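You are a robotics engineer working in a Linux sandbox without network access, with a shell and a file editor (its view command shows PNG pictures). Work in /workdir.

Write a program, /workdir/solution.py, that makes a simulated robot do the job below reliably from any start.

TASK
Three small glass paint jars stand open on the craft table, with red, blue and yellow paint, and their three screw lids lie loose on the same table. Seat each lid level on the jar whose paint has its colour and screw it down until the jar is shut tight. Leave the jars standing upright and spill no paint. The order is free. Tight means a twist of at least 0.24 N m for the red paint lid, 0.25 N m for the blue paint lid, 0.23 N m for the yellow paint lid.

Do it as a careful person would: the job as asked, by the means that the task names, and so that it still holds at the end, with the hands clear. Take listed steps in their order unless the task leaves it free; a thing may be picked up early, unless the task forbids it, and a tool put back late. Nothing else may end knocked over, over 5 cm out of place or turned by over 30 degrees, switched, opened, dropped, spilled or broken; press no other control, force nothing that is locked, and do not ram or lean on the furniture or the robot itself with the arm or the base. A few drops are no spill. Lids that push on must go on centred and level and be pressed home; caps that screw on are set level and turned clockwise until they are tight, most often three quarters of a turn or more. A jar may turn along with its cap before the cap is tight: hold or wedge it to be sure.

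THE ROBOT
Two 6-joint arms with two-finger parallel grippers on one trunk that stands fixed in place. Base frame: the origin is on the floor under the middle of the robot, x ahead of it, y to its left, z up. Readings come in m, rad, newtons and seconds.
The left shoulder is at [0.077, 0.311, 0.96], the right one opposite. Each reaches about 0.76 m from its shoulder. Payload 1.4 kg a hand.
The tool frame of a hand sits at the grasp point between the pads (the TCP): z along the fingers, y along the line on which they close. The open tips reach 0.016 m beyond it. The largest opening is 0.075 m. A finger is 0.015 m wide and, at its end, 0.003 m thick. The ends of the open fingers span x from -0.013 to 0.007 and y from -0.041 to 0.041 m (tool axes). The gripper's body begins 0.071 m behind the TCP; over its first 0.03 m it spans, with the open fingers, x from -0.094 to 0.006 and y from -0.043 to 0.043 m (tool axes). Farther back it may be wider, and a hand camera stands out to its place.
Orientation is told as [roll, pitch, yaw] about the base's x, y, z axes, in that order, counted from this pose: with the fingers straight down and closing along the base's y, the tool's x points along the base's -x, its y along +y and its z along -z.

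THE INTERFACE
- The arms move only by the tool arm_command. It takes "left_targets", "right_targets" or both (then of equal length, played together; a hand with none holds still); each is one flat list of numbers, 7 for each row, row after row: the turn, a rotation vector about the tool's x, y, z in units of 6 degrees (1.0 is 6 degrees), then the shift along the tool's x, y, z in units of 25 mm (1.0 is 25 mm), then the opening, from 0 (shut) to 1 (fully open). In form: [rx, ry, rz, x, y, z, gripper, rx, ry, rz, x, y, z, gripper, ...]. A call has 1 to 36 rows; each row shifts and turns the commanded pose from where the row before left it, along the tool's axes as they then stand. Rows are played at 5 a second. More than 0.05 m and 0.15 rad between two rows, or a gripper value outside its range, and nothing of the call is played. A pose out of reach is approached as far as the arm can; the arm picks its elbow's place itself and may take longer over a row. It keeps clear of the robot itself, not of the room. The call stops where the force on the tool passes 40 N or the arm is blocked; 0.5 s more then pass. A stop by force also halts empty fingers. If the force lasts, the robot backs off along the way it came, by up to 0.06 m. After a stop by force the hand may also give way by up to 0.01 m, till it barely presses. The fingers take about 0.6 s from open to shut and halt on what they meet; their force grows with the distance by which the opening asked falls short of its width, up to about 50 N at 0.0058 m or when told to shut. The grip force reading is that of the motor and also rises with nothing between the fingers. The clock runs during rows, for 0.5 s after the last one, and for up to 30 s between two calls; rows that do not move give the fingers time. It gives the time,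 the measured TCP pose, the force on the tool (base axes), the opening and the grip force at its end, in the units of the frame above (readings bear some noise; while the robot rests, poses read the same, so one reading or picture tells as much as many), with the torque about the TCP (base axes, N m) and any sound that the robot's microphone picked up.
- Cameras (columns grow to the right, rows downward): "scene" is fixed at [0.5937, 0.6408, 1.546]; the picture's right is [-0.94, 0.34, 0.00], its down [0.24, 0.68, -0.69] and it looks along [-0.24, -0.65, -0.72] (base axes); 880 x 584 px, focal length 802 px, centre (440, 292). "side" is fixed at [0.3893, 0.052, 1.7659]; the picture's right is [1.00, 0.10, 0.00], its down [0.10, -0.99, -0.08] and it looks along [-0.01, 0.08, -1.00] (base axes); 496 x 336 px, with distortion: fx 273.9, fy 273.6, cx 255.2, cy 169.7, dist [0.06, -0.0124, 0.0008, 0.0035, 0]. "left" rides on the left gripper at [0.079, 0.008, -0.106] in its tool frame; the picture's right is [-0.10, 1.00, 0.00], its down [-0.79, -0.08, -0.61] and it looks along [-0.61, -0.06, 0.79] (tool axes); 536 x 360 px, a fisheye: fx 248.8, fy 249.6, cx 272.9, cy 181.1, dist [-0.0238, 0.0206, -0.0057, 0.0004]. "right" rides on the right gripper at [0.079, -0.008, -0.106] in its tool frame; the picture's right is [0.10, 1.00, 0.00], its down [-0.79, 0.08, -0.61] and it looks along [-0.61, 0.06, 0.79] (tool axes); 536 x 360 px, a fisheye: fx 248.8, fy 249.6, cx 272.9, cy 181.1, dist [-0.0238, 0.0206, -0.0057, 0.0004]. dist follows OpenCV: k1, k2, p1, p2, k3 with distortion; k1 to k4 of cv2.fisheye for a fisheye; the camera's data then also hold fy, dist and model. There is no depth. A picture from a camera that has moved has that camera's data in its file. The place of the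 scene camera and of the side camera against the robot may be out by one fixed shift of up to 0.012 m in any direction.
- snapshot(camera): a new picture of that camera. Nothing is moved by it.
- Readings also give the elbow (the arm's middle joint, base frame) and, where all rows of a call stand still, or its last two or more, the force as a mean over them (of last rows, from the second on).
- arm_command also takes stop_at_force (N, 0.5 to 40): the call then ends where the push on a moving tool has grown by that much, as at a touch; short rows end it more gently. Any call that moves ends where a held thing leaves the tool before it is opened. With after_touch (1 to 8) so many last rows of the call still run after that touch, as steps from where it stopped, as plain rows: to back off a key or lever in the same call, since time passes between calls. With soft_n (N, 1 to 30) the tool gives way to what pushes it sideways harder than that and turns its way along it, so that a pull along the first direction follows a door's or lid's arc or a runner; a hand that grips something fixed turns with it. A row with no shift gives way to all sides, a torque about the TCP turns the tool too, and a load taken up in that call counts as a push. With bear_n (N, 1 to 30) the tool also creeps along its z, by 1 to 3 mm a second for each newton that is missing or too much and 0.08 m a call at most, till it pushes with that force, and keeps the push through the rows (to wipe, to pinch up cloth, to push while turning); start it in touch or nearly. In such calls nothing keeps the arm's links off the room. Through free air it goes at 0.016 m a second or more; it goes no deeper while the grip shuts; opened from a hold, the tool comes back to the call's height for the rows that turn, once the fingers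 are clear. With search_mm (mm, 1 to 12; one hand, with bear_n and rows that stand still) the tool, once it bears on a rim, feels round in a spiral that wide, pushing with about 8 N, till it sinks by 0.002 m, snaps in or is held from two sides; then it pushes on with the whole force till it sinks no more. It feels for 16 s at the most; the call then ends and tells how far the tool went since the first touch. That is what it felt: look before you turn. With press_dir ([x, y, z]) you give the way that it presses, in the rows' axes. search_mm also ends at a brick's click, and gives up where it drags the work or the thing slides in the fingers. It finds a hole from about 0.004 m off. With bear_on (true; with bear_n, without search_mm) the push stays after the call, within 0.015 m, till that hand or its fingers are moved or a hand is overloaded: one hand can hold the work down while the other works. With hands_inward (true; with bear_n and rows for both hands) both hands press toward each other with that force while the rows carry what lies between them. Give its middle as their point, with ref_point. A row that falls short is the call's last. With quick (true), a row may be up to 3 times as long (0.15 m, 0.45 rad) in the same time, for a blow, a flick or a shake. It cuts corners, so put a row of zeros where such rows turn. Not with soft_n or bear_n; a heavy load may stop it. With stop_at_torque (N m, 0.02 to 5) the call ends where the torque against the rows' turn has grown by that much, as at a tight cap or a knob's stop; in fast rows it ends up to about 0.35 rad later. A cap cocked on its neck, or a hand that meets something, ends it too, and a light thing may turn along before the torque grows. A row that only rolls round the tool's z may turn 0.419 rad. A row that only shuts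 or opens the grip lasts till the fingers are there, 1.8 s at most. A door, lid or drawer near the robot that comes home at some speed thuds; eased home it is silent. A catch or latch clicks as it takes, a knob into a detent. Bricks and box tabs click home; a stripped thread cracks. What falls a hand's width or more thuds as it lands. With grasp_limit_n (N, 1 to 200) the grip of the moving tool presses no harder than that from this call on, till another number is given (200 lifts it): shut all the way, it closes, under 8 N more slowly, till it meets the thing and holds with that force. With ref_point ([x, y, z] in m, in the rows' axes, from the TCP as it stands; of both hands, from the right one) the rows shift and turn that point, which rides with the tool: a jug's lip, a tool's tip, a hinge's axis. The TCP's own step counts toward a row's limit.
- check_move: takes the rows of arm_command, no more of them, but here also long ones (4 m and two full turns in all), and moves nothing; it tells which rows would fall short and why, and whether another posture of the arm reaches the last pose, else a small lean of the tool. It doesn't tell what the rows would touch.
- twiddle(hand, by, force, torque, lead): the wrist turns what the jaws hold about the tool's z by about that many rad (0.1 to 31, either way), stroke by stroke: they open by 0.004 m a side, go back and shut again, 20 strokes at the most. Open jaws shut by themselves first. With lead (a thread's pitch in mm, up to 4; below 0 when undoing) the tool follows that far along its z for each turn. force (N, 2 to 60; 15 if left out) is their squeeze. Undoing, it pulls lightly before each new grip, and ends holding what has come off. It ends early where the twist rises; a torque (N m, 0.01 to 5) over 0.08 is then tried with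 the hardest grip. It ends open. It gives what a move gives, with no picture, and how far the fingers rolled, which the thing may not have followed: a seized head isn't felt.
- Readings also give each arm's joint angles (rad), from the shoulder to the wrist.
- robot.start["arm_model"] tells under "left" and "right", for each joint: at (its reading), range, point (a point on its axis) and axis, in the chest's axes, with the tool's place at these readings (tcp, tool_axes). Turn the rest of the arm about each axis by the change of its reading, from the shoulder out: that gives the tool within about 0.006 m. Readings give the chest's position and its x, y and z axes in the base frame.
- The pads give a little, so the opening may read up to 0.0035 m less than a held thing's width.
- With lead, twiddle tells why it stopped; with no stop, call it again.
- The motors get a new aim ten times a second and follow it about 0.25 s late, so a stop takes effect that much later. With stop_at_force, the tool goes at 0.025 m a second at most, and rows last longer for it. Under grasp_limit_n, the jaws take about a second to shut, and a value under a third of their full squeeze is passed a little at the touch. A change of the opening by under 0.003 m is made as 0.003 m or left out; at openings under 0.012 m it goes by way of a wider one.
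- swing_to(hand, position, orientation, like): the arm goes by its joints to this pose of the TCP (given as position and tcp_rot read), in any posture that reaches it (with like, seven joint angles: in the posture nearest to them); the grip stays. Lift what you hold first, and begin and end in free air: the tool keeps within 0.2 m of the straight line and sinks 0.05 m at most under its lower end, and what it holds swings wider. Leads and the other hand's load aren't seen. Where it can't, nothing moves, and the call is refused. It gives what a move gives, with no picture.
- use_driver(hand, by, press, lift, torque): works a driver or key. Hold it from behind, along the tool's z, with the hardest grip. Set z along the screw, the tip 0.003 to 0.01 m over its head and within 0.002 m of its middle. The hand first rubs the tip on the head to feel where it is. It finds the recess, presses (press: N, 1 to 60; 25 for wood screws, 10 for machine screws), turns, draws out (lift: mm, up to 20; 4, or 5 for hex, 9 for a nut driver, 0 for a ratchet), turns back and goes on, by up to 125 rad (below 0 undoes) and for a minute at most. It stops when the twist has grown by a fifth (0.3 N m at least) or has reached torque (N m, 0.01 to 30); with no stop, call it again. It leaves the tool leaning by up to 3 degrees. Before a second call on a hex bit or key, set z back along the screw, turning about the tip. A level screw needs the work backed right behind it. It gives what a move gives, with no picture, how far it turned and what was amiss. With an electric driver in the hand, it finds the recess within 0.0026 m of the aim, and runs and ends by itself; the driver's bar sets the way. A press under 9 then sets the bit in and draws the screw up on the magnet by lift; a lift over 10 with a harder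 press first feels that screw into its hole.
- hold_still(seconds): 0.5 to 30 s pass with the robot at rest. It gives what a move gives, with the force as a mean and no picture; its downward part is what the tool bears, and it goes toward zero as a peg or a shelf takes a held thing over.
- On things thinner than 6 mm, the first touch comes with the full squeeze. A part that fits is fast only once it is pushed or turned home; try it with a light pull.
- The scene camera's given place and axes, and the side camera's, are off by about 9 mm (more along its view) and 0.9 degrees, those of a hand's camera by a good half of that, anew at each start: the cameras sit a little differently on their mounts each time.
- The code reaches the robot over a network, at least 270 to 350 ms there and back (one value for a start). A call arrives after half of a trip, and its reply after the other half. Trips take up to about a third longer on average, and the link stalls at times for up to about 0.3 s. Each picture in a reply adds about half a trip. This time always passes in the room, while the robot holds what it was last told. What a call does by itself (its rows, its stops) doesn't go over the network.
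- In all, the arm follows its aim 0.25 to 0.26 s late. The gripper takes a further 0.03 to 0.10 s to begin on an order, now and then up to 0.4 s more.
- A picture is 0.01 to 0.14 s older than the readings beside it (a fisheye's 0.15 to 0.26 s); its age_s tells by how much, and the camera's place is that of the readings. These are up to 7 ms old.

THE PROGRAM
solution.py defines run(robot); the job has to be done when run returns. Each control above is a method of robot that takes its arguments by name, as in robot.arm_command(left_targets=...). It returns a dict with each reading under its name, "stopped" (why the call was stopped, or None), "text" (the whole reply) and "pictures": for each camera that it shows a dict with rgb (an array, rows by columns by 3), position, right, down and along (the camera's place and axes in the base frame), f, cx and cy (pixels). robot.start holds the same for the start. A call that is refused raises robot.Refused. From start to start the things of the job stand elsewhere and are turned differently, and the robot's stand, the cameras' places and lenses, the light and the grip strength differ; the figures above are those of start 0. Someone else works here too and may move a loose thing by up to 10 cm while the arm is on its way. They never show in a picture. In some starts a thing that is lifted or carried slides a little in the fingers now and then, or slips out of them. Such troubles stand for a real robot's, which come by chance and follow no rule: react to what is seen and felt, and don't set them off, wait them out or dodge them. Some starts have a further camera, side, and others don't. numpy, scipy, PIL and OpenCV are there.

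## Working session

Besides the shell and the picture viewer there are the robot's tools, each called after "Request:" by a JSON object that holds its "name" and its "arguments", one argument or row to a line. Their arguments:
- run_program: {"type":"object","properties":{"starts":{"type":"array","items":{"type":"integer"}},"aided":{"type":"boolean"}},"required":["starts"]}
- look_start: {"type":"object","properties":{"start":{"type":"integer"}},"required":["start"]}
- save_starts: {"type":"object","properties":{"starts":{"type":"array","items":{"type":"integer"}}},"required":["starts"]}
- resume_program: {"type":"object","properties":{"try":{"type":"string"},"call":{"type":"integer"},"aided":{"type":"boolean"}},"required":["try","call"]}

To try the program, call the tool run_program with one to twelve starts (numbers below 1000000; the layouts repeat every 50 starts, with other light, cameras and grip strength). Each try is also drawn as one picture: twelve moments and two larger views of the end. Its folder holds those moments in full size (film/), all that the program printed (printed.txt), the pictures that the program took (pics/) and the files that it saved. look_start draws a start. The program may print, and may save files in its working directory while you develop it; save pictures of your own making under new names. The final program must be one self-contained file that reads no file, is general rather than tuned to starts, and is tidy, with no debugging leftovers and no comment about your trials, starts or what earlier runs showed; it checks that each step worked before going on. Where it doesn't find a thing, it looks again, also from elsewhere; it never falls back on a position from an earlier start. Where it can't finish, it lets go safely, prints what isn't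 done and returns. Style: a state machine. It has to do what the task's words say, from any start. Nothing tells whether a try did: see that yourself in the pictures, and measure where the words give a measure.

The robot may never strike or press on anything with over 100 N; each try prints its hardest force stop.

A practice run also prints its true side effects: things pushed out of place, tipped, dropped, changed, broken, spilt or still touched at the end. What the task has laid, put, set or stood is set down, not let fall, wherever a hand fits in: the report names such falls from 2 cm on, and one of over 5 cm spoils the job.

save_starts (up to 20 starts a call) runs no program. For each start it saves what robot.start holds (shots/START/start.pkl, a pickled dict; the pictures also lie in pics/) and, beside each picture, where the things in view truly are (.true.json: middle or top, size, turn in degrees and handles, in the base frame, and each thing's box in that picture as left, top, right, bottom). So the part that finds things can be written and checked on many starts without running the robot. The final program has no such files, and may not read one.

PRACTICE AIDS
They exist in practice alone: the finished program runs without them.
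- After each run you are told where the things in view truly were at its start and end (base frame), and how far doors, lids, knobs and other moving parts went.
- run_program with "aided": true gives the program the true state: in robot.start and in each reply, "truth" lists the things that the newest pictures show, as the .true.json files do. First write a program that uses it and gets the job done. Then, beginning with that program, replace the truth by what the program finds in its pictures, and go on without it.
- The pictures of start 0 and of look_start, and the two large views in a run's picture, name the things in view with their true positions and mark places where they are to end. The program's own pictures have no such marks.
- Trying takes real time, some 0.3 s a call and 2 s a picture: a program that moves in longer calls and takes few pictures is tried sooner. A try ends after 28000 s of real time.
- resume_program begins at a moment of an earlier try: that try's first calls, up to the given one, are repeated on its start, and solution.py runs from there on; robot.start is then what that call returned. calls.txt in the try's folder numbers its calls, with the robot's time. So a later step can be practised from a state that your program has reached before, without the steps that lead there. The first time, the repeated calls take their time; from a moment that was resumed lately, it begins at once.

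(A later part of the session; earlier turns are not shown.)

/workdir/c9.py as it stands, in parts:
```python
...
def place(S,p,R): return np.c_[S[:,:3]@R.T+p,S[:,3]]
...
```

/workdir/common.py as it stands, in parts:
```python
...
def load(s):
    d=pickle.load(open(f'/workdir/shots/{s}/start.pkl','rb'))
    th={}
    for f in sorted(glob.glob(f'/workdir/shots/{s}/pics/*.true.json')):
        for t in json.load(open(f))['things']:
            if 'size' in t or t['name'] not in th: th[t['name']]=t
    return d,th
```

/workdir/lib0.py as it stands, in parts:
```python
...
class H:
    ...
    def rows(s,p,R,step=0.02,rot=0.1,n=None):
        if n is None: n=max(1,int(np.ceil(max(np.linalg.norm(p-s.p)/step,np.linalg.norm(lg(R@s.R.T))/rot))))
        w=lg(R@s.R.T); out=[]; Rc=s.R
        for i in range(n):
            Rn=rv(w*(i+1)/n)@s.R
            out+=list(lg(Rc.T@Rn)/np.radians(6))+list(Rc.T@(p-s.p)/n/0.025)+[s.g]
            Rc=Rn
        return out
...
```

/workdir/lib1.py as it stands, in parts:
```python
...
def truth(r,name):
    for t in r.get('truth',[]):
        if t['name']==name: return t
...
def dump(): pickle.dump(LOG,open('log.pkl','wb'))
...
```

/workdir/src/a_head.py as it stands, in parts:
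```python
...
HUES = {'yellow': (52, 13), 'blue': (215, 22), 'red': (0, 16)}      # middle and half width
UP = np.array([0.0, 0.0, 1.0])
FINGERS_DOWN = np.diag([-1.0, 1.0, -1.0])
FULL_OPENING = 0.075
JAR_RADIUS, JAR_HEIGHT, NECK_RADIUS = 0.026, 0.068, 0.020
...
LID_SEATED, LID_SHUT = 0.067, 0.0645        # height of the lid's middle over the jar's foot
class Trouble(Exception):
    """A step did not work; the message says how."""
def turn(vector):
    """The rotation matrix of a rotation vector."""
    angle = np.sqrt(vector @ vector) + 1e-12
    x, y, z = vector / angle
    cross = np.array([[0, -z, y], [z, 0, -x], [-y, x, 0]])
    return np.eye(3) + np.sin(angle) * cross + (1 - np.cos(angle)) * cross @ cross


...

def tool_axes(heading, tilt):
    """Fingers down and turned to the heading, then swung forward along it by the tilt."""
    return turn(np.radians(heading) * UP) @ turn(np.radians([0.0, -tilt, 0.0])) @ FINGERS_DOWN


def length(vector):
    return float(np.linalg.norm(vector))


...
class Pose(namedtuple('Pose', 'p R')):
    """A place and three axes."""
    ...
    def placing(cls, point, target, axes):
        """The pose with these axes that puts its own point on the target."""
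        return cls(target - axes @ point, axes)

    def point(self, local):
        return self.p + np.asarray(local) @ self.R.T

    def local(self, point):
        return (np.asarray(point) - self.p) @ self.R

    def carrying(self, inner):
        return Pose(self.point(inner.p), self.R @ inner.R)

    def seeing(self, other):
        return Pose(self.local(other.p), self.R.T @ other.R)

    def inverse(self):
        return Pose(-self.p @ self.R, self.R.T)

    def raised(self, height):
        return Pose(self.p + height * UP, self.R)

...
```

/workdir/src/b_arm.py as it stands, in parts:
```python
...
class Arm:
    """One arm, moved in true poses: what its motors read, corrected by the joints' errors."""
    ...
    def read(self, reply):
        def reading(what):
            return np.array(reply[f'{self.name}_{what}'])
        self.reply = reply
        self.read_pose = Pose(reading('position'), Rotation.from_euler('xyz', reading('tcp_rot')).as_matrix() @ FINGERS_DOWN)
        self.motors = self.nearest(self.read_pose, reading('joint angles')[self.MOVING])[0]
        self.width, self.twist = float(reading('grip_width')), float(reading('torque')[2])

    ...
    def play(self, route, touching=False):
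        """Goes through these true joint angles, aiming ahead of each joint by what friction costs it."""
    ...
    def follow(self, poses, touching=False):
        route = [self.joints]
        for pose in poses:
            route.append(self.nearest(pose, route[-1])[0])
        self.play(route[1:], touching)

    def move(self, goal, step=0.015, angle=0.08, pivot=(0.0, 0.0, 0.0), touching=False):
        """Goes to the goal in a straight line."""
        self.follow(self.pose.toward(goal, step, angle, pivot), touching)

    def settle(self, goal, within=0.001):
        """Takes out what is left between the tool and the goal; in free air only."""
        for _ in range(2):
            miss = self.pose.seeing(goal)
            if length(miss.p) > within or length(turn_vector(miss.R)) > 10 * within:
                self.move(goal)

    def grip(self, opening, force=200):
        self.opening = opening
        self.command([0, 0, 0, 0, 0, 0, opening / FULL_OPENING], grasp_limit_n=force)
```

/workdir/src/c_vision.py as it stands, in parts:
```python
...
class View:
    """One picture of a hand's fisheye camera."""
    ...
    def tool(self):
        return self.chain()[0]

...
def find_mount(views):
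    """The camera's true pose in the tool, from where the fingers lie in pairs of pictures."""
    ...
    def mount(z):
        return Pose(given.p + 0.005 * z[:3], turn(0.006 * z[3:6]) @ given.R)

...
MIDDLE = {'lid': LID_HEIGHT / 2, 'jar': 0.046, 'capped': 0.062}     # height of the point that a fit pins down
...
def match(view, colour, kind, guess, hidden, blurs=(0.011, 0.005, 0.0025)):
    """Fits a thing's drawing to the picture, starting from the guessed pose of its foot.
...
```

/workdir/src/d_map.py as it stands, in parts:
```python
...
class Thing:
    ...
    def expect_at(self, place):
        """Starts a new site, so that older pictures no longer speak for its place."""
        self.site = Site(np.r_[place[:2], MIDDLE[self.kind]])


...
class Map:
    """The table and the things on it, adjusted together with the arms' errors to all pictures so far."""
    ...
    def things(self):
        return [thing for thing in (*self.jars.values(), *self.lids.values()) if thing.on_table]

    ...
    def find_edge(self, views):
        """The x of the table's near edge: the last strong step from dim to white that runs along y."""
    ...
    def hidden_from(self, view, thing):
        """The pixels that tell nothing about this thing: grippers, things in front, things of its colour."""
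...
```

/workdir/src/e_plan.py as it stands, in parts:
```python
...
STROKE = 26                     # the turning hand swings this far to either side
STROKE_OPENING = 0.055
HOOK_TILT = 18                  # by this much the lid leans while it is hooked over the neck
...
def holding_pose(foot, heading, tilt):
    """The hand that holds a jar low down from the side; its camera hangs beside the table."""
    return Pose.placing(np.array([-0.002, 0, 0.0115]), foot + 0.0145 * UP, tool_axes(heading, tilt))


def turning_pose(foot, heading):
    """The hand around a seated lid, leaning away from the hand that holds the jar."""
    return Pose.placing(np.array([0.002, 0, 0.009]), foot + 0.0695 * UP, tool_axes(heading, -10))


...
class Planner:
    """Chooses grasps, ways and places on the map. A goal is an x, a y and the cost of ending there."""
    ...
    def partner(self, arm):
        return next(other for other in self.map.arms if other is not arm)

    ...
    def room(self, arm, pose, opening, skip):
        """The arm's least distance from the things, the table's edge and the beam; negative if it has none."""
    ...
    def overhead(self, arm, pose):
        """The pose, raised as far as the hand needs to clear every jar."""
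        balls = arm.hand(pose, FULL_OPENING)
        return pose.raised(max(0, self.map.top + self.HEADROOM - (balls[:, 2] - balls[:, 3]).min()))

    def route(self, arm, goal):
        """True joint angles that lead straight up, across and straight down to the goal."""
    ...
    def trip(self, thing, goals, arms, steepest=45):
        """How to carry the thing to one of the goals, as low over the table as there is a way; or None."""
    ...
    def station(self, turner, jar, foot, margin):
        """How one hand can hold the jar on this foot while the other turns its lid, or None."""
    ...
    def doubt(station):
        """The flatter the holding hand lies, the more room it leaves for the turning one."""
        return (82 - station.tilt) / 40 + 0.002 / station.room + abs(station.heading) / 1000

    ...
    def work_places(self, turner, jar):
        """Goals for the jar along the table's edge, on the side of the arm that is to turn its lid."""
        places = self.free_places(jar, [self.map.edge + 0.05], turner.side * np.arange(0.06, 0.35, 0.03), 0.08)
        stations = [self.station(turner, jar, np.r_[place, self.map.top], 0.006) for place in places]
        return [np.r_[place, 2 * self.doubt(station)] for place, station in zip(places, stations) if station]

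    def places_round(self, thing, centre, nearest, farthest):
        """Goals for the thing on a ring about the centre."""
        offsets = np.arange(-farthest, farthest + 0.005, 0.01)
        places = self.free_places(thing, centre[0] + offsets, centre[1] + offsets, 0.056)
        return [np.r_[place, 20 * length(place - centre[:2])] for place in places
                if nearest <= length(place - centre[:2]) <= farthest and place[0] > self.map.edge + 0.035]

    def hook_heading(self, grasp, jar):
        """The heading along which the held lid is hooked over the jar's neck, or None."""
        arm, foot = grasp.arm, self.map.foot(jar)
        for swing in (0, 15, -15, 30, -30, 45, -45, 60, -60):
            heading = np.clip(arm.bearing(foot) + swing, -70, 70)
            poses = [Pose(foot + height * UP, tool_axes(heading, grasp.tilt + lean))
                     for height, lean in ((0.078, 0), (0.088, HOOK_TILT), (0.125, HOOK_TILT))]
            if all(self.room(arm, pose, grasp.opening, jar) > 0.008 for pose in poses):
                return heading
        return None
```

```bash
cd /workdir && cat > src/f_job.py <<'EOF'
# ----------------------------------------------------------------------------------------- the job

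class Job:
    """The state machine. Each state does one step, checks it and returns the next state."""

    # Poses of the left hand as x, y, z, heading and tilt; the right hand's are their mirror images.
    PARK = (0.25, 0.42, 1.02, 0, 0)
    SURVEY = [(0.30, 0.10, 1.00, 0, 0), (0.37, 0.15, 0.95, -35, 15), (0.38, 0.12, 0.95, 25, -10), (0.42, 0.10, 0.95, 0, 30)]
    SEARCH = [(0.40, 0.28, 0.98, 0, 10), (0.45, 0.12, 0.98, -20, 10), (0.34, 0.04, 0.98, -30, 0), (0.50, 0.25, 0.95, 30, 10)]

    PATIENCE = 7                    # troubles with one colour before it is given up
    TIGHT = 0.38                    # N m; well over what any of the lids asks for
    SQUEEZE = 21                    # N; the pads then slip on a shut lid before anything is strained
    LID_EDGE = np.array([-0.0205, 0, 0])        # the near inner edge of a lid, from the middle of its foot

    def __init__(self, robot):
        self.robot = robot
        self.arms = [Arm(robot, 'right'), Arm(robot, 'left')]
        self.map = Map(self.arms)
        self.plan = Planner(self.map)
        self.homes, self.turners, self.tight, self.troubles = {}, {}, set(), Counter()
        self.colour = self.trip = self.in_hand = self.station = None
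        self.edge_views = []

    @property
    def jar(self):
        return self.map.jars[self.colour]

    @property
    def lid(self):
        return self.map.lids[self.colour]

    def run(self):
        state = self.survey
        while state:
            try:
                state = state()
            except (Trouble, self.robot.Refused) as trouble:
                print(f'{state.__name__}: {trouble}')
                self.troubles[self.colour] += 1
                state = self.recover if sum(self.troubles.values()) < 4 * self.PATIENCE else self.report

    # ---- small steps

    def go(self, arm, goal):
        arm.play(self.plan.route(arm, goal))

    def visit(self, arm, x, y, z, heading, tilt):
        goal = Pose(np.array([x, arm.side * y, z]), tool_axes(arm.side * heading, tilt))
        if length(arm.pose.p - goal.p) > 0.04:
            self.go(arm, goal)

    def make_way_for(self, arm):
        self.visit(self.plan.partner(arm), *self.PARK)

    def picture(self, arm):
        return View(self.robot.snapshot(camera=arm.name)['pictures'][arm.name], arm)

    def look(self, arm):
        view = self.picture(arm)
        self.map.take_in(view)
        return view

    def look_at(self, thing, arm):
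        """Where the thing's foot is seen; anything that has been moved spoils the plan."""
        before = {other: self.map.foot(other) for other in self.map.things if other.site and not other.missing}
        self.look(arm)
        for other, foot in before.items():
            if other.missing or length(self.map.foot(other) - foot) > 0.012:
                raise Trouble(f'{other} is no longer where it was')
        if not thing.sighting:
            thing.missing = True
            raise Trouble(f'{thing} cannot be made out')
        return thing.seen

    @staticmethod
    def holds(arm, thing):
        return abs(arm.width - (2 * thing.radius - 0.0013)) < 0.003

    def check_hold(self, arm):
        if not self.holds(arm, arm.held):
            raise Trouble(f'{arm.held} is not in the fingers')

    def pick_up(self, thing):
        """Takes the thing as the trip says, looking twice on the way down."""
        grasp, foot = self.trip.grasp, self.map.foot(thing)
        arm = grasp.arm
        self.make_way_for(arm)
        arm.opening = grasp.opening
        self.go(arm, self.plan.overhead(arm, grasp.pose(foot)))
        foot = self.look_at(thing, arm)
        if thing.kind == 'lid':
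            arm.move(grasp.pose(foot).raised(0.03))
            foot = self.look_at(thing, arm)
        arm.move(grasp.pose(foot), step=0.008)
        if length(arm.pose.p - grasp.pose(foot).p) > 0.008:
            raise Trouble(f'the fingers did not get down round {thing}')
        arm.settle(grasp.pose(foot), 0.0015)
        arm.grip(0)
        self.in_hand = arm.pose.seeing(Pose(foot, heading_axes(grasp.heading(foot))))
        self.in_hand.p[1] = 0
        arm.held, thing.on_table = thing, False
        self.check_hold(arm)

    def carry(self):
        """Carries the held thing along the trip's path, feeling after each stretch that it is still there."""
        grasp, lift, path = self.trip
        arm = grasp.arm
        arm.move(arm.pose.raised(lift), step=0.005)
        for first in range(0, len(path), 7):
            self.check_hold(arm)
            arm.follow([self.hand_at(place + lift * UP, grasp.heading(place)) for place in path[first:first + 7]])
        self.check_hold(arm)

    def hand_at(self, foot, heading):
        """The tool's pose that has the held thing upright on this foot."""
        return Pose(foot, heading_axes(heading)).carrying(self.in_hand.inverse())

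    def put_down(self, foot):
        grasp = self.trip.grasp
        grasp.arm.move(self.hand_at(foot - 0.002 * UP, grasp.heading(foot)), step=0.004, touching=True)
        self.let_go(grasp.arm, grasp.opening)

    def let_go(self, arm, opening):
        """Opens the fingers, if anything is between them, and draws the hand straight up."""
        if arm.held:
            arm.held.expect_at(arm.pose.point(self.in_hand.p))
            arm.held.on_table, arm.held = True, None
        if 0.01 < arm.width < opening - 0.003:
            arm.grip(opening)
        arm.move(self.plan.overhead(arm, arm.pose))

    # ---- the states

    def survey(self):
        """Finds each camera's mount from its fingers, then the table's edge and the things."""
        views = []
        for arm in self.arms:
            self.make_way_for(arm)
            for opening, pose in zip((FULL_OPENING, FULL_OPENING, 0.03, 0.03), self.SURVEY):
                arm.opening = opening
                self.visit(arm, *pose)
                views.append(self.picture(arm))
            arm.mount = find_mount(views[-4:])
        self.edge_views = views[::2]
        self.map.find_edge(self.edge_views)
        for view in views:
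            self.map.take_in(view)
        return self.choose

    def search(self):
        """Looks for what is missing: from over its last place, then from all over the table."""
        wanted = [thing for thing in (self.jar, self.lid) if thing.on_table and thing.missing]
        near = wanted[0].site.place if wanted[0].site else np.zeros(3)
        for arm in sorted(self.arms, key=lambda arm: length(arm.pivots[0] - near)):
            self.make_way_for(arm)
            arm.opening = FULL_OPENING
            poses = sorted(self.SEARCH + self.SURVEY[:2], key=lambda pose: np.hypot(pose[0] - near[0], arm.side * pose[1] - near[1]))
            for pose in poses:
                self.visit(arm, *pose)
                self.look(arm)
                if not any(thing.missing for thing in wanted):
                    return self.choose
        self.troubles[self.colour] += 2
        raise Trouble(' and '.join(str(thing) for thing in wanted if thing.missing) + ' cannot be found')

    def choose(self):
        """Picks the colour to work on and the step that it needs next."""
        if not self.edge_views:
            return self.survey
        self.map.find_edge(self.edge_views)
        for colour, jar in self.map.jars.items():
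            if not jar.missing:
                self.homes.setdefault(colour, self.map.foot(jar))
        open_colours = [colour for colour in HUES if not self.is_done(colour) and self.troubles[colour] < self.PATIENCE]
        if not open_colours:
            return self.finish
        if self.colour not in open_colours:
            self.colour = min(open_colours, key=lambda colour: self.troubles[colour])
        jar, lid = self.jar, self.lid
        if jar.missing or lid.on_table and lid.missing:
            return self.search
        if self.colour in self.tight:
            return self.return_jar
        turner = self.turners.get(self.colour)
        self.station = turner and self.plan.station(turner, jar, self.map.foot(jar), 0.003)
        if not self.station:
            return self.bring_jar
        return self.fetch_lid if lid.on_table else self.hold_jar

    def is_done(self, colour):
        jar = self.map.jars[colour]
        return colour in self.tight and not jar.missing and length(self.map.foot(jar) - self.homes[colour]) < 0.04

    def bring_jar(self):
        """Stands the jar by the table's edge, where one hand can hold it from the side."""
        jar, foot = self.jar, self.map.foot(self.jar)
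        wanted = self.map.foot(self.lid) if self.lid.on_table else foot
        for turner in sorted(self.arms, key=lambda arm: length(arm.pivots[0] - wanted)):
            self.turners[self.colour] = turner
            goals, here = self.plan.work_places(turner, jar), self.plan.station(turner, jar, foot, 0.008)
            if here and all(2 * self.plan.doubt(here) < goal[2] + 0.15 for goal in goals):
                return self.choose
            self.trip = self.plan.trip(jar, goals, self.arms)
            if self.trip:
                return self.move_jar
        raise Trouble(f'there is no way to bring {jar} to the edge')

    def return_jar(self):
        self.trip = self.plan.trip(self.jar, self.plan.places_round(self.jar, self.homes[self.colour], 0, 0.03), self.arms)
        if not self.trip:
            raise Trouble(f'there is no way to take {self.jar} back')
        return self.move_jar

    def move_jar(self):
        self.pick_up(self.jar)
        self.carry()
        self.put_down(self.trip.path[-1])
        self.look_at(self.jar, self.trip.grasp.arm)
        return self.choose

    def fetch_lid(self):
        """Carries the lid to the jar's side. One that is hard to reach is set down there and taken anew."""
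        lid, turner = self.lid, self.station.turner
        goals = self.plan.places_round(lid, self.map.foot(self.jar), 0.06, 0.12)
        self.trip = self.plan.trip(lid, goals, [turner], steepest=21)
        if self.trip and self.plan.hook_heading(self.trip.grasp, self.jar) is not None:
            self.pick_up(lid)
            self.note_lid(turner)
            self.carry()
            return self.seat_lid
        handy = np.array([self.map.edge + 0.12, turner.side * 0.1, self.map.top])
        self.trip = self.plan.trip(lid, self.plan.places_round(lid, handy, 0, 0.1, apart=0.09), self.arms)
        if not self.trip or length(self.trip.path[-1] - self.map.foot(lid)) < 0.02:
            raise Trouble(f'there is no way to take {lid}')
        self.pick_up(lid)
        self.carry()
        self.put_down(self.trip.path[-1])
        self.look_at(lid, self.trip.grasp.arm)
        return self.choose

    def held_lid(self, view):
        """The held lid's middle in the tool's axes, as the picture shows it."""
        sighting = match(view, self.colour, 'lid', view.tool.carrying(self.in_hand), self.map.hidden_from(view, self.lid))
        if not sighting:
            raise Trouble(f'{self.lid} does not show between the fingers')
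        print('   held', (view.arm.mount.point(sighting.point) * 1e3).round(1), (self.in_hand.point(MIDDLE['lid'] * UP) * 1e3).round(1), round(sighting.misfit, 3))
        return view.arm.mount.point(sighting.point)

    def note_lid(self, arm):
        self.held_lid(self.picture(arm))

    def seat_lid(self):
        """Hooks the leaning lid's near edge behind the neck, levels the lid and presses it down."""
        arm, jar, lid = self.trip.grasp.arm, self.jar, self.lid
        heading = self.plan.hook_heading(self.trip.grasp, jar)
        ahead = heading_axes(heading)[:, 0]
        pivot = self.in_hand.point(self.LID_EDGE)

        def hand(foot, forward, rise, lean):
            edge = foot + (forward - NECK_RADIUS) * ahead + (JAR_HEIGHT + rise) * UP
            return Pose.placing(self.LID_EDGE, edge, heading_axes(heading, lean)).carrying(self.in_hand.inverse())

        arm.move(self.plan.overhead(arm, arm.pose))
        self.check_hold(arm)
        arm.move(hand(self.map.foot(jar), -0.007, 0.03, HOOK_TILT))
        self.check_hold(arm)
        foot = self.look_at(jar, arm)
        self.held_lid(self.map.views[-1])
        arm.move(hand(foot, -0.007, -0.0045, HOOK_TILT), step=0.007)
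        arm.move(hand(foot, 0.004, -0.0045, HOOK_TILT), step=0.003, touching=True)
        arm.move(hand(foot, 0.0035, -0.0045, 0), angle=0.04, pivot=pivot, touching=True)
        arm.move(hand(foot, 0.003, -0.014, 0), step=0.004, touching=True)
        self.check_hold(arm)
        middle = arm.pose.point(self.in_hand.point(MIDDLE['lid'] * UP))
        print('   seated at', round(middle[2] - foot[2], 4))
        if middle[2] - foot[2] > LID_SEATED + 0.004:
            raise Trouble(f'{lid} does not sink onto the neck')
        arm.held, jar.kind = None, 'capped'
        jar.expect_at(middle)
        self.let_go(arm, self.trip.grasp.opening)
        arm.move(arm.pose.raised(0.02))
        self.look_at(jar, arm)
        return self.choose

    def hold_jar(self):
        """Lowers the other hand round the jar, with its camera beside the table, and grips."""
        _, holder, heading, tilt, _ = self.station
        self.make_way_for(holder)
        holder.opening = FULL_OPENING
        self.go(holder, holding_pose(self.map.foot(self.jar), heading, tilt).raised(0.078))
        goal = holding_pose(self.look_at(self.jar, holder), heading, tilt)
        for height in (0.045, 0.0):
            holder.move(goal.raised(height), step=0.008)
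            if length(holder.pose.p - goal.raised(height).p) > 0.008:
                raise Trouble(f'the hand did not get down round {self.jar}')
        holder.settle(goal)
        holder.grip(0)
        if not self.holds(holder, self.jar):
            raise Trouble(f'{self.jar} is not in the fingers')
        return self.screw_lid

    def screw_lid(self):
        """Turns the lid clockwise, stroke by stroke, until two strokes in a row meet a firm twist."""
        turner, holder, heading, _, _ = self.station
        turner.opening = STROKE_OPENING
        self.go(turner, turning_pose(self.map.foot(self.jar), heading).raised(0.04))
        foot = self.look_at(self.jar, turner)
        turner.move(turning_pose(foot, heading), step=0.008)
        pivot, twists, at = turning_pose(foot, heading).local(foot), [], 0
        for _ in range(12):
            firm = twists and twists[-1] > min(twists) + self.TIGHT
            swing, sunk = (8 if firm else STROKE), min(0.0005 * len(twists), 0.0025)
            turner.move(turning_pose(foot - sunk * UP, heading + swing), pivot=pivot, angle=0.12)
            turner.settle(turning_pose(foot - sunk * UP, heading + swing), 0.0015)
            turner.grip(0, self.SQUEEZE)
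            if not self.holds(turner, self.lid):
                raise Trouble(f'{self.lid} is not in the fingers')
            turner.move(turning_pose(foot - (sunk + 0.0007) * UP, heading - swing), pivot=pivot, touching=True)
            twists.append(turner.twist)
            print('   twist', turner.twist, turner.reply[f'{holder.name}_torque'][2], turner.reply[f'{turner.name}_grip_force'])
            turner.grip(STROKE_OPENING)
            if firm and twists[-1] > min(twists) + self.TIGHT:
                self.tight.add(self.colour)
                return self.release_jar
        raise Trouble(f'{self.lid} does not get tight')

    def release_jar(self):
        turner, holder = self.station[:2]
        self.let_go(turner, STROKE_OPENING)
        self.make_way_for(holder)
        holder.grip(FULL_OPENING)
        holder.move(holder.pose.raised(0.078), step=0.01)
        self.look_at(self.jar, holder)
        return self.choose

    def recover(self):
        """Sets down what is held, and takes both hands up and away."""
        for arm in sorted(self.arms, key=lambda arm: -arm.pose.p[2]):
            if arm.held and self.holds(arm, arm.held):
                here = arm.pose.point(self.in_hand.p)
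                foot = self.plan.free_foot(arm.held, self.trip.grasp, here)
                if length((foot - here)[:2]) > 0.01:
                    self.go(arm, self.hand_at(foot + 0.007 * UP, self.trip.grasp.heading(foot)))
                self.put_down(foot)
            elif arm.held:
                arm.held.missing = True
            self.let_go(arm, min(arm.width + 0.018, FULL_OPENING) if arm.opening == 0 else 0)
            if self.plan.partner(arm).pose.p[2] < self.map.top + 0.05:
                self.visit(arm, *self.PARK)
        return self.choose

    def finish(self):
        for arm in self.arms:
            self.visit(arm, *self.PARK)
        return self.report

    def report(self):
        for colour, jar in self.map.jars.items():
            if colour not in self.tight:
                print(f'Not done: {jar} is not shut tight.')
            elif not self.is_done(colour):
                print(f'Not done: {jar} is shut tight, but was not seen back in its place.')
            else:
                print(f'Done: {jar} is shut tight.')


def run(robot):
    Job(robot).run()
EOF
python3 - <<'EOF'
s=open('/workdir/src/a_head.py').read()
s=s.replace('''def tool_axes(heading, tilt):
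    """Fingers down and turned to the heading, then swung forward along it by the tilt."""
    return turn(np.radians(heading) * UP) @ turn(np.radians([0.0, -tilt, 0.0])) @ FINGERS_DOWN
''','''def heading_axes(heading, tilt=0.0):
    """The base's axes turned to the heading, with x then raised by the tilt."""
    return turn(np.radians(heading) * UP) @ turn(np.radians([0.0, -tilt, 0.0]))


def tool_axes(heading, tilt):
    """Fingers down and turned to the heading, then swung forward along it by the tilt."""
    return heading_axes(heading, tilt) @ FINGERS_DOWN
''')
open('/workdir/src/a_head.py','w').write(s)
s=open('/workdir/src/e_plan.py').read()
s=s.replace("def places_round(self, thing, centre, nearest, farthest):","def places_round(self, thing, centre, nearest, farthest, apart=0.056):").replace("centre[1] + offsets, 0.056)","centre[1] + offsets, apart)")
s=s.replace('''    def hook_heading(''','''    def free_foot(self, thing, grasp, near):
        """The nearest place at which the held thing can be set down."""
        for goal in sorted(self.places_round(thing, near, 0, 0.15), key=lambda goal: goal[2]):
            foot = np.r_[goal[:2], self.map.top]
            if self.room(grasp.arm, grasp.pose(foot), grasp.opening, thing) > 0.004:
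                return foot
        return np.r_[near[:2], self.map.top]

    def hook_heading(''')
open('/workdir/src/e_plan.py','w').write(s)
EOF
cat > src/z_dev.py <<'EOF'


# ======================================================================== development wrapper only
import pickle, time, traceback
np.set_printoptions(precision=1, suppress=True, linewidth=200)


class Spy:
    def __init__(self, robot):
        self.robot, self.start, self.Refused, self.log = robot, robot.start, robot.Refused, [('start', {}, robot.start)]
        self.last, self.truth = robot.start, {}
        self.keep(robot.start)

    def keep(self, r):
        self.fresh = {t['name']: t for t in r.get('truth', [])}
        self.truth.update(self.fresh)

    def __getattr__(self, name):
        def call(**kw):
            r = getattr(self.robot, name)(**kw)
            self.log.append((name, kw, r))
            if name == 'snapshot':
                self.keep(r)
            elif 'time_s' in r:
                self.last = r
                extra = [l for l in r['text'].split('\n') if not l.startswith(('time_s', 'left_', 'right_', 'chest', 'right joints', 'left joints')) and l.strip()]
                if extra and DEV_EXTRA:
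                    print(f'   #{len(self.log) - 1}', ' | '.join(extra)[:260])
            return r
        return call


DEV_EXTRA = True


def true_name(t):
    return f"{t.colour} paint {'lid' if t.kind == 'lid' else 'jar'}"


def run(robot):
    spy = Spy(robot)
    job = Job(spy)

    def traced(name):
        f = getattr(job, name)
        def g():
            print(f'[{spy.last["time_s"]:.0f}s #{len(spy.log) - 1}] {name} {job.colour}')
            return f()
        g.__name__ = name
        setattr(job, name, g)
    for n in 'survey search bring_jar return_jar move_jar fetch_lid seat_lid hold_jar screw_lid release_jar recover finish'.split():
        traced(n)
    take = job.map.take_in

    def take_in(view):
        take(view)
        o = f'   look#{len(spy.log) - 1} {view.arm.name[0]} top {job.map.top * 1e3:.1f} edge {job.map.edge * 1e3:.0f}'
        for t in job.map.things:
            if t.colour == job.colour or t.missing:
                g, tr = t.sighting, spy.truth.get(true_name(t))
                o += f' | {t.colour[0]}{t.kind[0]}{"?" if t.missing else ""} '
                if g:
                    o += f'{(t.seen - (np.r_[tr["centre"][:2], 0.76] if tr else 0)) * 1e3} m{g.misfit:.2f} v{g.shown:.1f} s{g.size:.2f}'
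        if job.colour:
            for k in ('jar', 'lid'):
                tr = spy.fresh.get(f'{job.colour} paint {k}')
                if tr:
                    o += f' | T{k} {np.array(tr["centre"]) * 1e3} y{tr["yaw"]} t{tr["tilt"]}'
        print(o)
    job.map.take_in = take_in
    try:
        job.run()
    except Exception:
        traceback.print_exc(file=__import__('sys').stdout)
    for a in job.arms:
        print(a.name, np.degrees(a.error), (a.mount.p - a.given_mount.p) * 1e3)
    print('troubles', dict(job.troubles), 'cpu', round(time.process_time()))
    pickle.dump(spy.log, open('log.pkl', 'wb'))
EOF
cat > build.sh <<'EOF'
#!/bin/bash
cd /workdir
cat src/a_head.py src/b_arm.py src/c_vision.py src/d_map.py src/e_plan.py src/f_job.py > solution.py
[ "$1" = dev ] && cat src/z_dev.py >> solution.py
python3 -c "import ast;ast.parse(open('solution.py').read())" && wc -l solution.py
EOF
chmod +x build.sh; ./build.sh dev
```

```text
1360 solution.py
```

Request:
{"name": "run_program", "arguments": {
  "starts": [0],
  "aided": true
}}

```text
start 0: the program ran to its end; ended at 594 s after 295 calls; force stops 0; side effects: none; picture: runs/016_start0/film.png
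truly, at the start (base frame, m): red paint jar middle [0.559, 0.23, 0.794], turned -33.0 degrees; blue paint jar middle [0.539, -0.087, 0.794], turned -106.0 degrees; yellow paint jar middle [0.403, -0.156, 0.794], turned -85.0 degrees; blue paint lid middle [0.46, 0.02, 0.767], turned -90.0 degrees; yellow paint lid middle [0.51, -0.21, 0.767], turned -90.0 degrees; red paint lid middle [0.47, 0.17, 0.767], turned -90.0 degrees
truly, at the end (base frame, m): red paint jar middle [0.563, 0.229, 0.794], turned -40.0 degrees; blue paint jar middle [0.54, -0.089, 0.794], turned -116.0 degrees; yellow paint jar middle [0.403, -0.159, 0.794], turned -85.0 degrees; yellow paint lid middle [0.403, -0.159, 0.824], turned 11.0 degrees; red paint lid middle [0.563, 0.229, 0.824], turned 3.0 degrees
truly, parts that move: stapler top turns from -9 (shut) to -140 (open) degrees: -8.9 at the start, -8.9 to -8.9 on the way, -8.9 at the end
 | Tjar [540. -89. 794.] y-116.0 t0 | Tlid [539. -89. 824.] y-3.0 t0
[386s #193] bring_jar red
[386s #193] move_jar red
   look#196 l top 759.0 edge 323 | rj [ 0.   9.  -1.6] m0.10 v1.0 s1.01 | rl [ 0.8  8.5 -1.3] m0.03 v0.7 s0.99 | Tjar [559. 230. 794.] y-33.0 t0 | Tlid [470. 170. 767.] y-90.0 t0
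   look#208 l top 758.7 edge 323 | rj [-0.   6.1 -1.5] m0.12 v1.0 s1.01 | rl [ 1.1  7.4 -1.5] m0.06 v1.0 s0.97 | Tjar [373. 321. 794.] y-21.0 t0 | Tlid [470. 170. 767.] y-90.0 t0
[417s #208] fetch_lid red
   look#210 l top 758.7 edge 323 | rj  | rl [ 1.1  6.6 -1.4] m0.05 v1.0 s0.99 | Tjar [373. 321. 794.] y-21.0 t0 | Tlid [470. 170. 767.] y-90.0 t0
   look#212 l top 758.7 edge 323 | rj  | rl [ 1.5  8.8 -1.4] m0.05 v1.0 s0.99 | Tjar [373. 321. 794.] y-21.0 t0 | Tlid [470. 170. 767.] y-90.0 t0
   held [-5.6  0.2 13.3] [-2.5  0.  11.3] 0.028
[436s #219] seat_lid red
   look#222 l top 758.4 edge 323 | rj [-0.7  6.3 -1.9] m0.08 v0.9 s1.00 | Tjar [373. 321. 794.] y-21.0 t0 | Tlid [363. 320. 871.] y-70.0 t18
   held [-6.2 -0.4 14.9] [-2.5  0.  11.3] 0.051
   seated at 0.0681
   look#230 l top 758.3 edge 323 | rc [ 0.4  6.7 -1.7] m0.07 v1.0 s1.02 | Tjar [376. 321. 794.] y-21.0 t0 | Tlid [376. 321. 827.] y-68.0 t0
[454s #230] hold_jar red
   look#234 r top 758.1 edge 322 | rc [-1.3  5.4 -0.1] m0.15 v0.8 s0.97 | Tjar [376. 321. 794.] y-21.0 t0 | Tlid [376. 321. 827.] y-68.0 t0
[476s #239] screw_lid red
   look#241 l top 758.1 edge 322 | rc [-1.   3.5 -2.2] m0.06 v1.0 s1.03 | Tjar [377. 320. 794.] y-21.0 t0 | Tlid [377. 320. 827.] y-68.0 t0
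   twist 0.05 0.0 18.1
   twist 0.04 -0.05 17.1
   twist 0.09 -0.02 17.0
   twist 0.1 -0.05 18.8
   twist 0.27 -0.2 17.0
   twist 0.61 -0.48 19.2
   twist 0.67 -0.58 18.7
[547s #274] release_jar red
   look#279 r top 758.1 edge 322 | rc [-4.1  5.1 -1.8] m0.13 v0.7 s0.94 | Tjar [380. 320. 794.] y-29.0 t0 | Tlid [380. 320. 824.] y14.0 t0
[556s #279] return_jar red
[556s #279] move_jar red
   look#283 l top 758.1 edge 322 | rc [-2.4  4.3 -1.2] m0.04 v1.0 s0.98 | Tjar [380. 320. 794.] y-29.0 t0 | Tlid [380. 320. 824.] y14.0 t0
   look#294 l top 758.1 edge 322 | rc [-2.   6.2 -2. ] m0.04 v1.0 s0.99 | Tjar [563. 229. 794.] y-40.0 t0 | Tlid [563. 229. 824.] y3.0 t0
[589s #294] finish red
Done: the yellow jar is shut tight.
Done: the blue jar is shut tight.
Done: the red jar is shut tight.
right [ 0.1 -0.6 -0.7 -1.1 -1.   2.4  0.1  0.   0.7] [-0.1  5.  -4.7]
left [-1.  -0.4 -0.5  0.2 -0.9 -2.5  0.1  0.   0.3] [ 1.  -0.7 -8.9]
troubles {} cpu 16
```

```bash
cd /workdir; cat runs/016_start0/printed.txt | cut -c1-220 | head -75
```

```text
[0s #0] survey None
   look#16 r top 760.0 edge 313 | yl?  | bl? 
   look#16 r top 757.1 edge 313
   look#16 r top 757.5 edge 313
   look#16 r top 758.1 edge 313
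   look#16 l top 756.4 edge 313
   look#16 l top 758.1 edge 313
   look#16 l top 758.2 edge 313
   look#16 l top 757.5 edge 313
[28s #16] bring_jar yellow
[28s #16] fetch_lid yellow
   look#19 r top 757.7 edge 325 | yj [ 4.6  3.2 -2.2] m0.10 v0.6 s1.00 | yl [ 7.1  4.4 -2.4] m0.04 v1.0 s1.00 | Tjar [ 403. -156.  794.] y-85.0 t0 | Tlid [ 510. -210.  767.] y-90.0 t0
   look#21 r top 757.6 edge 325 | yj  | yl [ 7.2  5.1 -2.4] m0.04 v1.0 s1.01 | Tjar [ 403. -156.  794.] y-85.0 t0 | Tlid [ 510. -210.  767.] y-90.0 t0
   held [-3.2  0.2 11.6] [-1.3 -0.  12.7] 0.019
[52s #28] seat_lid yellow
   look#31 r top 756.8 edge 325 | yj [ 4.6  5.  -3.3] m0.07 v0.9 s0.99 | Tjar [ 403. -156.  794.] y-85.0 t0 | Tlid [ 392. -161.  872.] y-78.0 t18
   held [-6.4  0.4 17.9] [-1.3 -0.  12.7] 0.083
   seated at 0.0669
   look#39 r top 756.8 edge 325 | yc [ 6.1  5.2 -3.2] m0.06 v1.0 s1.03 | Tjar [ 404. -156.  794.] y-85.0 t0 | Tlid [ 404. -156.  827.] y-78.0 t0
[68s #39] hold_jar yellow
   look#42 l top 757.2 edge 324 | yc [ 5.3  4.4 -2.4] m0.14 v0.8 s0.98 | Tjar [ 404. -156.  794.] y-85.0 t0 | Tlid [ 404. -156.  827.] y-78.0 t0
[86s #45] screw_lid yellow
   look#47 r top 757.5 edge 324 | yc [ 4.5  6.1 -3. ] m0.04 v1.0 s1.04 | Tjar [ 404. -155.  794.] y-84.0 t0 | Tlid [ 404. -155.  827.] y-78.0 t0
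   twist 0.08 -0.07 18.9
   twist 0.12 -0.1 18.8
   twist 0.09 -0.05 19.3
   twist 0.12 -0.08 17.0
   twist 0.32 -0.25 18.2
   twist 0.65 -0.64 18.3
   twist 0.62 -0.59 19.7
   #81 right hand out of reach, approached as far as the arm can: row 1 (row 1: the arm can't take that pose from this posture; short by 0.0 m and 0.07 rad)
[158s #81] release_jar yellow
   look#86 l top 757.2 edge 324 | yc [ 5.3  7.3 -3.5] m0.14 v0.9 s0.95 | Tjar [ 403. -159.  794.] y-85.0 t0 | Tlid [ 403. -159.  824.] y11.0 t0
[168s #86] bring_jar blue
[168s #86] move_jar blue
   look#89 r top 757.0 edge 324 | bj [ 5.3  7.6 -2.4] m0.09 v1.0 s1.01 | bl [ 4.4  7.9 -2.8] m0.04 v1.0 s1.01 | Tjar [539. -87. 794.] y-106.0 t0 | Tlid [460.  20. 767.] y-90.0 t0
   look#102 r top 756.2 edge 324 | bj [ 3.7 10.8 -3.3] m0.09 v1.0 s1.03 | bl [ 4.3  9.2 -2.9] m0.05 v1.0 s1.00 | Tjar [370. 140. 794.] y-75.0 t0 | Tlid [460.  20. 767.] y-90.0 t0
[205s #102] fetch_lid blue
   look#105 l top 756.2 edge 323 | bj  | bl [ 2.8  8.7 -3.6] m0.05 v1.0 s1.01 | Tjar [370. 140. 794.] y-75.0 t0 | Tlid [460.  20. 767.] y-90.0 t0
   look#107 l top 756.1 edge 323 | bj  | bl [ 3.6  8.9 -3.8] m0.04 v1.0 s1.00 | Tjar [370. 140. 794.] y-75.0 t0 | Tlid [460.  20. 767.] y-90.0 t0
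   held [-5.1 -0.1 12.5] [-2.8 -0.  12.6] 0.031
[230s #114] seat_lid blue
   look#117 l top 757.2 edge 323 | bj [ 2.   7.5 -2.4] m0.06 v0.8 s1.01 | Tjar [370. 140. 794.] y-75.0 t0 | Tlid [357. 147. 870.] y-54.0 t18
   held [-5.9 -0.4 14.8] [-2.8 -0.  12.6] 0.041
   seated at 0.0673
   look#125 l top 757.3 edge 323 | bc [ 4.3  6.1 -2.6] m0.06 v1.0 s1.04 | Tjar [371. 139. 794.] y-75.0 t0 | Tlid [371. 139. 827.] y-52.0 t0
[247s #125] hold_jar blue
   look#128 r top 759.9 edge 324 | bc [2.2 6.6 0.7] m0.13 v0.8 s0.97 | Tjar [371. 139. 794.] y-75.0 t0 | Tlid [371. 139. 827.] y-52.0 t0
[268s #133] screw_lid blue
   look#135 l top 759.7 edge 324 | bc [ 2.1  6.5 -0.6] m0.05 v1.0 s1.04 | Tjar [372. 137. 794.] y-75.0 t0 | Tlid [372. 137. 827.] y-52.0 t0
   twist 0.12 -0.12 18.9
   twist 0.1 -0.07 19.1
   twist 0.1 -0.07 19.1
   twist 0.09 0.01 18.9
   twist 0.34 -0.24 19.0
   twist 0.74 -0.67 18.2
   twist 0.92 -0.78 18.1
[346s #173] release_jar blue
   look#178 r top 759.2 edge 324 | bc [-1.8  5.3 -1.2] m0.11 v0.8 s0.92 | Tjar [377. 139. 794.] y-86.0 t0 | Tlid [377. 139. 824.] y27.0 t0
[356s #178] return_jar blue
[356s #178] move_jar blue
   look#180 r top 758.9 edge 323 | bc [ 3.4  8.3 -1.1] m0.05 v1.0 s0.99 | Tjar [377. 139. 794.] y-86.0 t0 | Tlid [377. 139. 824.] y27.0 t0
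   look#193 r top 759.2 edge 323 | bc [ 2.1  5.8 -0.9] m0.04 v1.0 s1.00 | Tjar [540. -89. 794.] y-116.0 t0 | Tlid [539. -89. 824.] y-3.0 t0
[386s #193] bring_jar red
[386s #193] move_jar red
   look#196 l top 759.0 edge 323 | rj [ 0.   9.  -1.6] m0.10 v1.0 s1.01 | rl [ 0.8  8.5 -1.3] m0.03 v0.7 s0.99 | Tjar [559. 230. 794.] y-33.0 t0 | Tlid [470. 170. 767.] y-90.0 t0
   look#208 l top 758.7 edge 323 | rj [-0.   6.1 -1.5] m0.12 v1.0 s1.01 | rl [ 1.1  7.4 -1.5] m0.06 v1.0 s0.97 | Tjar [373. 321. 794.] y-21.0 t0 | Tlid [470. 170. 767.] y-90.0 t0
[417s #208] fetch_lid red
   look#210 l top 758.7 edge 323 | rj  | rl [ 1.1  6.6 -1.4] m0.05 v1.0 s0.99 | Tjar [373. 321. 794.] y-21.0 t0 | Tlid [470. 170. 767.] y-90.0 t0
   look#212 l top 758.7 edge 323 | rj  | rl [ 1.5  8.8 -1.4] m0.05 v1.0 s0.99 | Tjar [373. 321. 794.] y-21.0 t0 | Tlid [470. 170. 767.] y-90.0 t0
   held [-5.6  0.2 13.3] [-2.5  0.  11.3] 0.028
[436s #219] seat_lid red
   look#222 l top 758.4 edge 323 | rj [-0.7  6.3 -1.9] m0.08 v0.9 s1.00 | Tjar [373. 321. 794.] y-21.0 t0 | Tlid [363. 320. 871.] y-70.0 t18
   held [-6.2 -0.4 14.9] [-2.5  0.  11.3] 0.051
   seated at 0.0681
```

View /workdir/runs/016_start0/film.png

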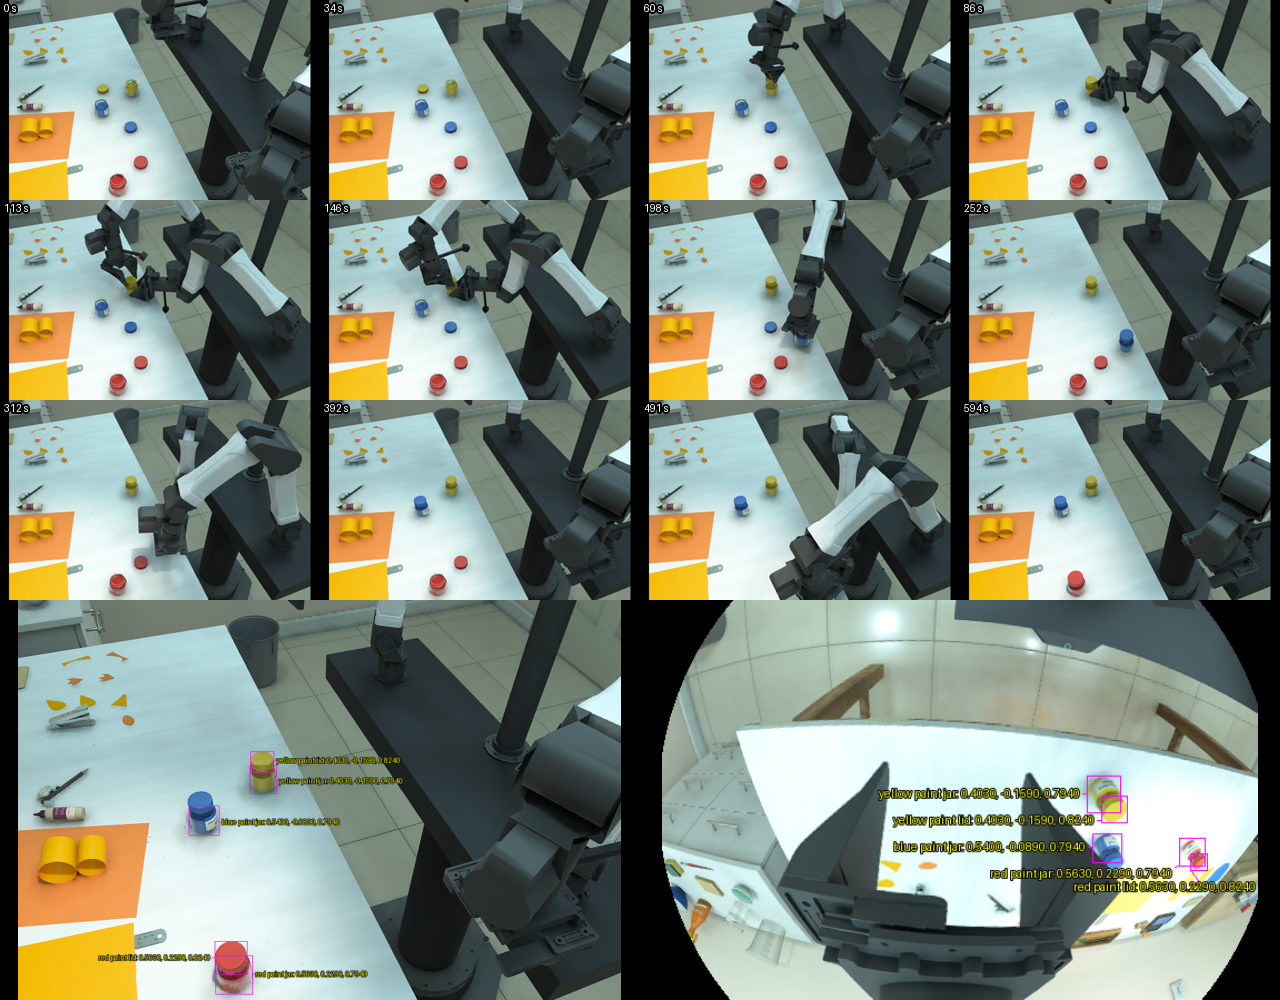

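```bash
cd /workdir && cat > c2.py <<'EOF'
import pickle,sys,numpy as np
np.set_printoptions(precision=3,suppress=True,linewidth=200)
L=pickle.load(open(sys.argv[1]+'/log.pkl','rb'))
for i in range(int(sys.argv[2]),int(sys.argv[3])+1):
    n,kw,r=L[i]
    if n!='arm_command': print(i,n,kw); continue
    h='left' if 'left_targets' in kw else 'right'; rows=np.reshape(kw[h+'_targets'],(-1,7))
    print(i,h[0],f"t{r['time_s']}",len(rows),'row1',rows[0].round(2),'p',np.array(r[h+'_position']),np.degrees(r[h+'_tcp_rot']).round(1),'q',np.degrees(r[h+'_joint angles']).round(),'w',r[h+'_grip_width'],'F',r[h+'_force'],'T',r[h+'_torque'])
EOF
python3 c2.py runs/016_start0 72 86; du -sh runs/016_start0
```

```text
72 r t143.1 1 row1 [ 0.01 -0.19 -0.12 -0.18  0.03  0.02  0.73] p [ 0.409 -0.155  0.834] [-0.6 11.3 -1.7] q [19. 49.  0. 71. 71. 87. 20.] w 0.0547 F [-7.5, -1.5, -0.5] T [0.07, -0.03, -0.09]
73 r t144.3 1 row1 [ 0.07  0.08  0.14  0.32 -0.07 -0.23  0.73] p [ 0.402 -0.157  0.832] [-1.4 12.4 -2.3] q [19. 49.  0. 72. 71. 87. 21.] w 0.0547 F [5.9, 1.5, -1.2] T [0.03, 0.0, 0.03]
74 r t145.9 1 row1 [0. 0. 0. 0. 0. 0. 0.] p [ 0.401 -0.156  0.833] [-1.4 12.3 -2.3] q [19. 49.  0. 72. 71. 87. 21.] w 0.043 F [0.3, -0.1, -0.6] T [0.06, 0.01, -0.05]
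75 r t149.2 12 row1 [-0.31 -0.07  0.76 -0.13  0.02  0.    0.  ] p [ 0.402 -0.162  0.831] [ -1.3   9.2 -49.3] q [13. 37.  0. 92. 56. 83. 61.] w 0.0432 F [4.1, -0.1, 0.1] T [0.22, -0.16, 0.65]
76 r t150.5 1 row1 [0.   0.   0.   0.   0.   0.   0.73] p [ 0.405 -0.158  0.832] [ -1.1   9.9 -53.4] q [12. 37.  0. 92. 56. 81. 65.] w 0.055 F [3.7, 0.4, 0.3] T [-0.05, -0.01, 0.08]
77 r t152.5 6 row1 [ 0.26 -0.1  -1.01 -0.08 -0.09  0.1   0.73] p [ 0.406 -0.161  0.834] [ -1.3  10.  -15.9] q [17. 45.  0. 78. 66. 86. 32.] w 0.055 F [3.4, 0.2, 1.1] T [0.03, 0.06, -0.08]
78 r t153.6 1 row1 [-0.24  0.27  0.83  0.04  0.18 -0.02  0.73] p [ 0.406 -0.156  0.834] [ -1.2  11.2 -19.8] q [16. 46.  0. 77. 67. 85. 35.] w 0.055 F [-7.2, -1.6, 1.0] T [-0.02, -0.06, 0.05]
79 r t155.3 1 row1 [0. 0. 0. 0. 0. 0. 0.] p [ 0.405 -0.158  0.834] [ -1.7  11.1 -19.7] q [16. 46.  0. 77. 67. 85. 35.] w 0.043 F [-1.8, -0.6, 1.8] T [-0.07, 0.01, 0.05]
80 r t157.0 4 row1 [-0.25 -0.14  0.65  0.04  0.   -0.18  0.  ] p [ 0.403 -0.162  0.833] [ -1.1  10.2 -32.4] q [14. 42.  0. 84. 62. 83. 46.] w 0.043 F [5.6, -0.9, 0.4] T [0.12, -0.04, 0.62]
81 r t158.5 1 row1 [0.   0.   0.   0.   0.   0.   0.73] p [ 0.402 -0.162  0.833] [ -1.2  10.3 -31.9] q [14. 42.  0. 84. 62. 83. 45.] w 0.0547 F [-0.4, 0.6, -0.2] T [0.01, 0.01, 0.05]
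82 r t159.9 3 row1 [-0.01 -0.14 -0.64  0.01 -0.09 -0.72  0.73] p [ 0.404 -0.16   0.872] [ -1.2  10.3 -29.1] q [15. 40.  0. 78. 70. 84. 43.] w 0.0547 F [-1.8, -1.4, -2.6] T [0.03, -0.06, -0.05]
83 r t164.3 17 row1 [-0.   -0.   -0.   -0.    0.   -0.    0.73] p [ 0.245 -0.421  1.022] [-0.1  1.8  3.1] q [-27.  -1.   0.  97.  86.  91. -30.] w 0.0547 F [2.6, -0.7, 1.7] T [0.01, -0.04, -0.04]
84 l t165.6 1 row1 [0. 0. 0. 0. 0. 0. 1.] p [ 0.392 -0.152  0.778] [-25.1 -82.9  -5.4] q [ 62.  62.   0. 111. -75. 121.   7.] w 0.0749 F [0.5, 0.3, 0.4] T [0.04, 0.01, -0.09]
85 l t168.1 8 row1 [-0.01  0.04  0.03 -0.6   0.01 -0.14  1.  ] p [ 0.392 -0.149  0.855] [-22.8 -82.5  -7.6] q [ 62.  46.   0. 116. -64. 121.   7.] w 0.0749 F [1.8, -3.1, -3.2] T [-0.05, -0.03, -0.01]
86 snapshot {'camera': 'left'}
42M	runs/016_start0
```

```bash
cd /workdir && python3 - <<'EOF'
s=open('/workdir/src/f_job.py').read()
a=s.index("    def screw_lid("); b=s.index("    def release_jar(")
s=s[:a]+'''    def screw_lid(self):
        """Turns the lid clockwise, stroke by stroke, until two strokes in a row meet a firm twist."""
        turner, heading = self.station.turner, self.station.heading
        turner.opening = STROKE_OPENING
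        self.go(turner, turning_pose(self.map.foot(self.jar), heading).raised(0.04))
        foot = self.look_at(self.jar, turner)
        turner.move(turning_pose(foot, heading), step=0.008)
        twists, firm = [], 0
        for count in range(12):
            firm = firm + 1 if self.stroke(foot - min(0.0005 * count, 0.0025) * UP, 10 if firm else STROKE, twists) else 0
            if firm == 2:
                self.tight.add(self.colour)
                return self.release_jar
        raise Trouble(f'{self.lid} does not get tight')

    def stroke(self, foot, swing, twists):
        """Grips the lid and turns it, in short steps once it resists. Tells whether it has got firm."""
        turner, holder, heading, _, _ = self.station
        start = turning_pose(foot, heading + swing)
        turner.move(start, angle=0.12, pivot=start.local(foot))
        turner.settle(start, 0.0015)
        turner.grip(0, self.SQUEEZE)
        if not self.holds(turner, self.lid):
            raise Trouble(f'{self.lid} is not in the fingers')
        firm = False
        while swing > -STROKE and not firm:
            resists = twists and twists[-1] > min(twists) + 0.1
            swing = max(swing - (6 if resists else STROKE), -STROKE)
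            turner.move(turning_pose(foot - 0.0007 * UP, heading + swing), pivot=start.local(foot), touching=True)
            twists.append(turner.twist)
            firm = twists[-1] > max(min(twists), 0.05) + self.TIGHT
            print(f'   twist {swing}: {turner.twist} {turner.reply[holder.name + "_torque"][2]}', end='')
        print()
        turner.grip(STROKE_OPENING)
        return firm

'''+s[b:]
s=s.replace("TIGHT = 0.38 ","TIGHT = 0.42 ")
s=s.replace("hand(foot, 0.004, -0.0045, HOOK_TILT)","hand(foot, 0.005, -0.0045, HOOK_TILT)").replace("hand(foot, 0.0035, -0.0045, 0)","hand(foot, 0.0045, -0.0045, 0)").replace("hand(foot, 0.003, -0.014, 0)","hand(foot, 0.004, -0.014, 0)")
open('/workdir/src/f_job.py','w').write(s)
EOF
./build.sh dev
```

```text
1371 solution.py
```

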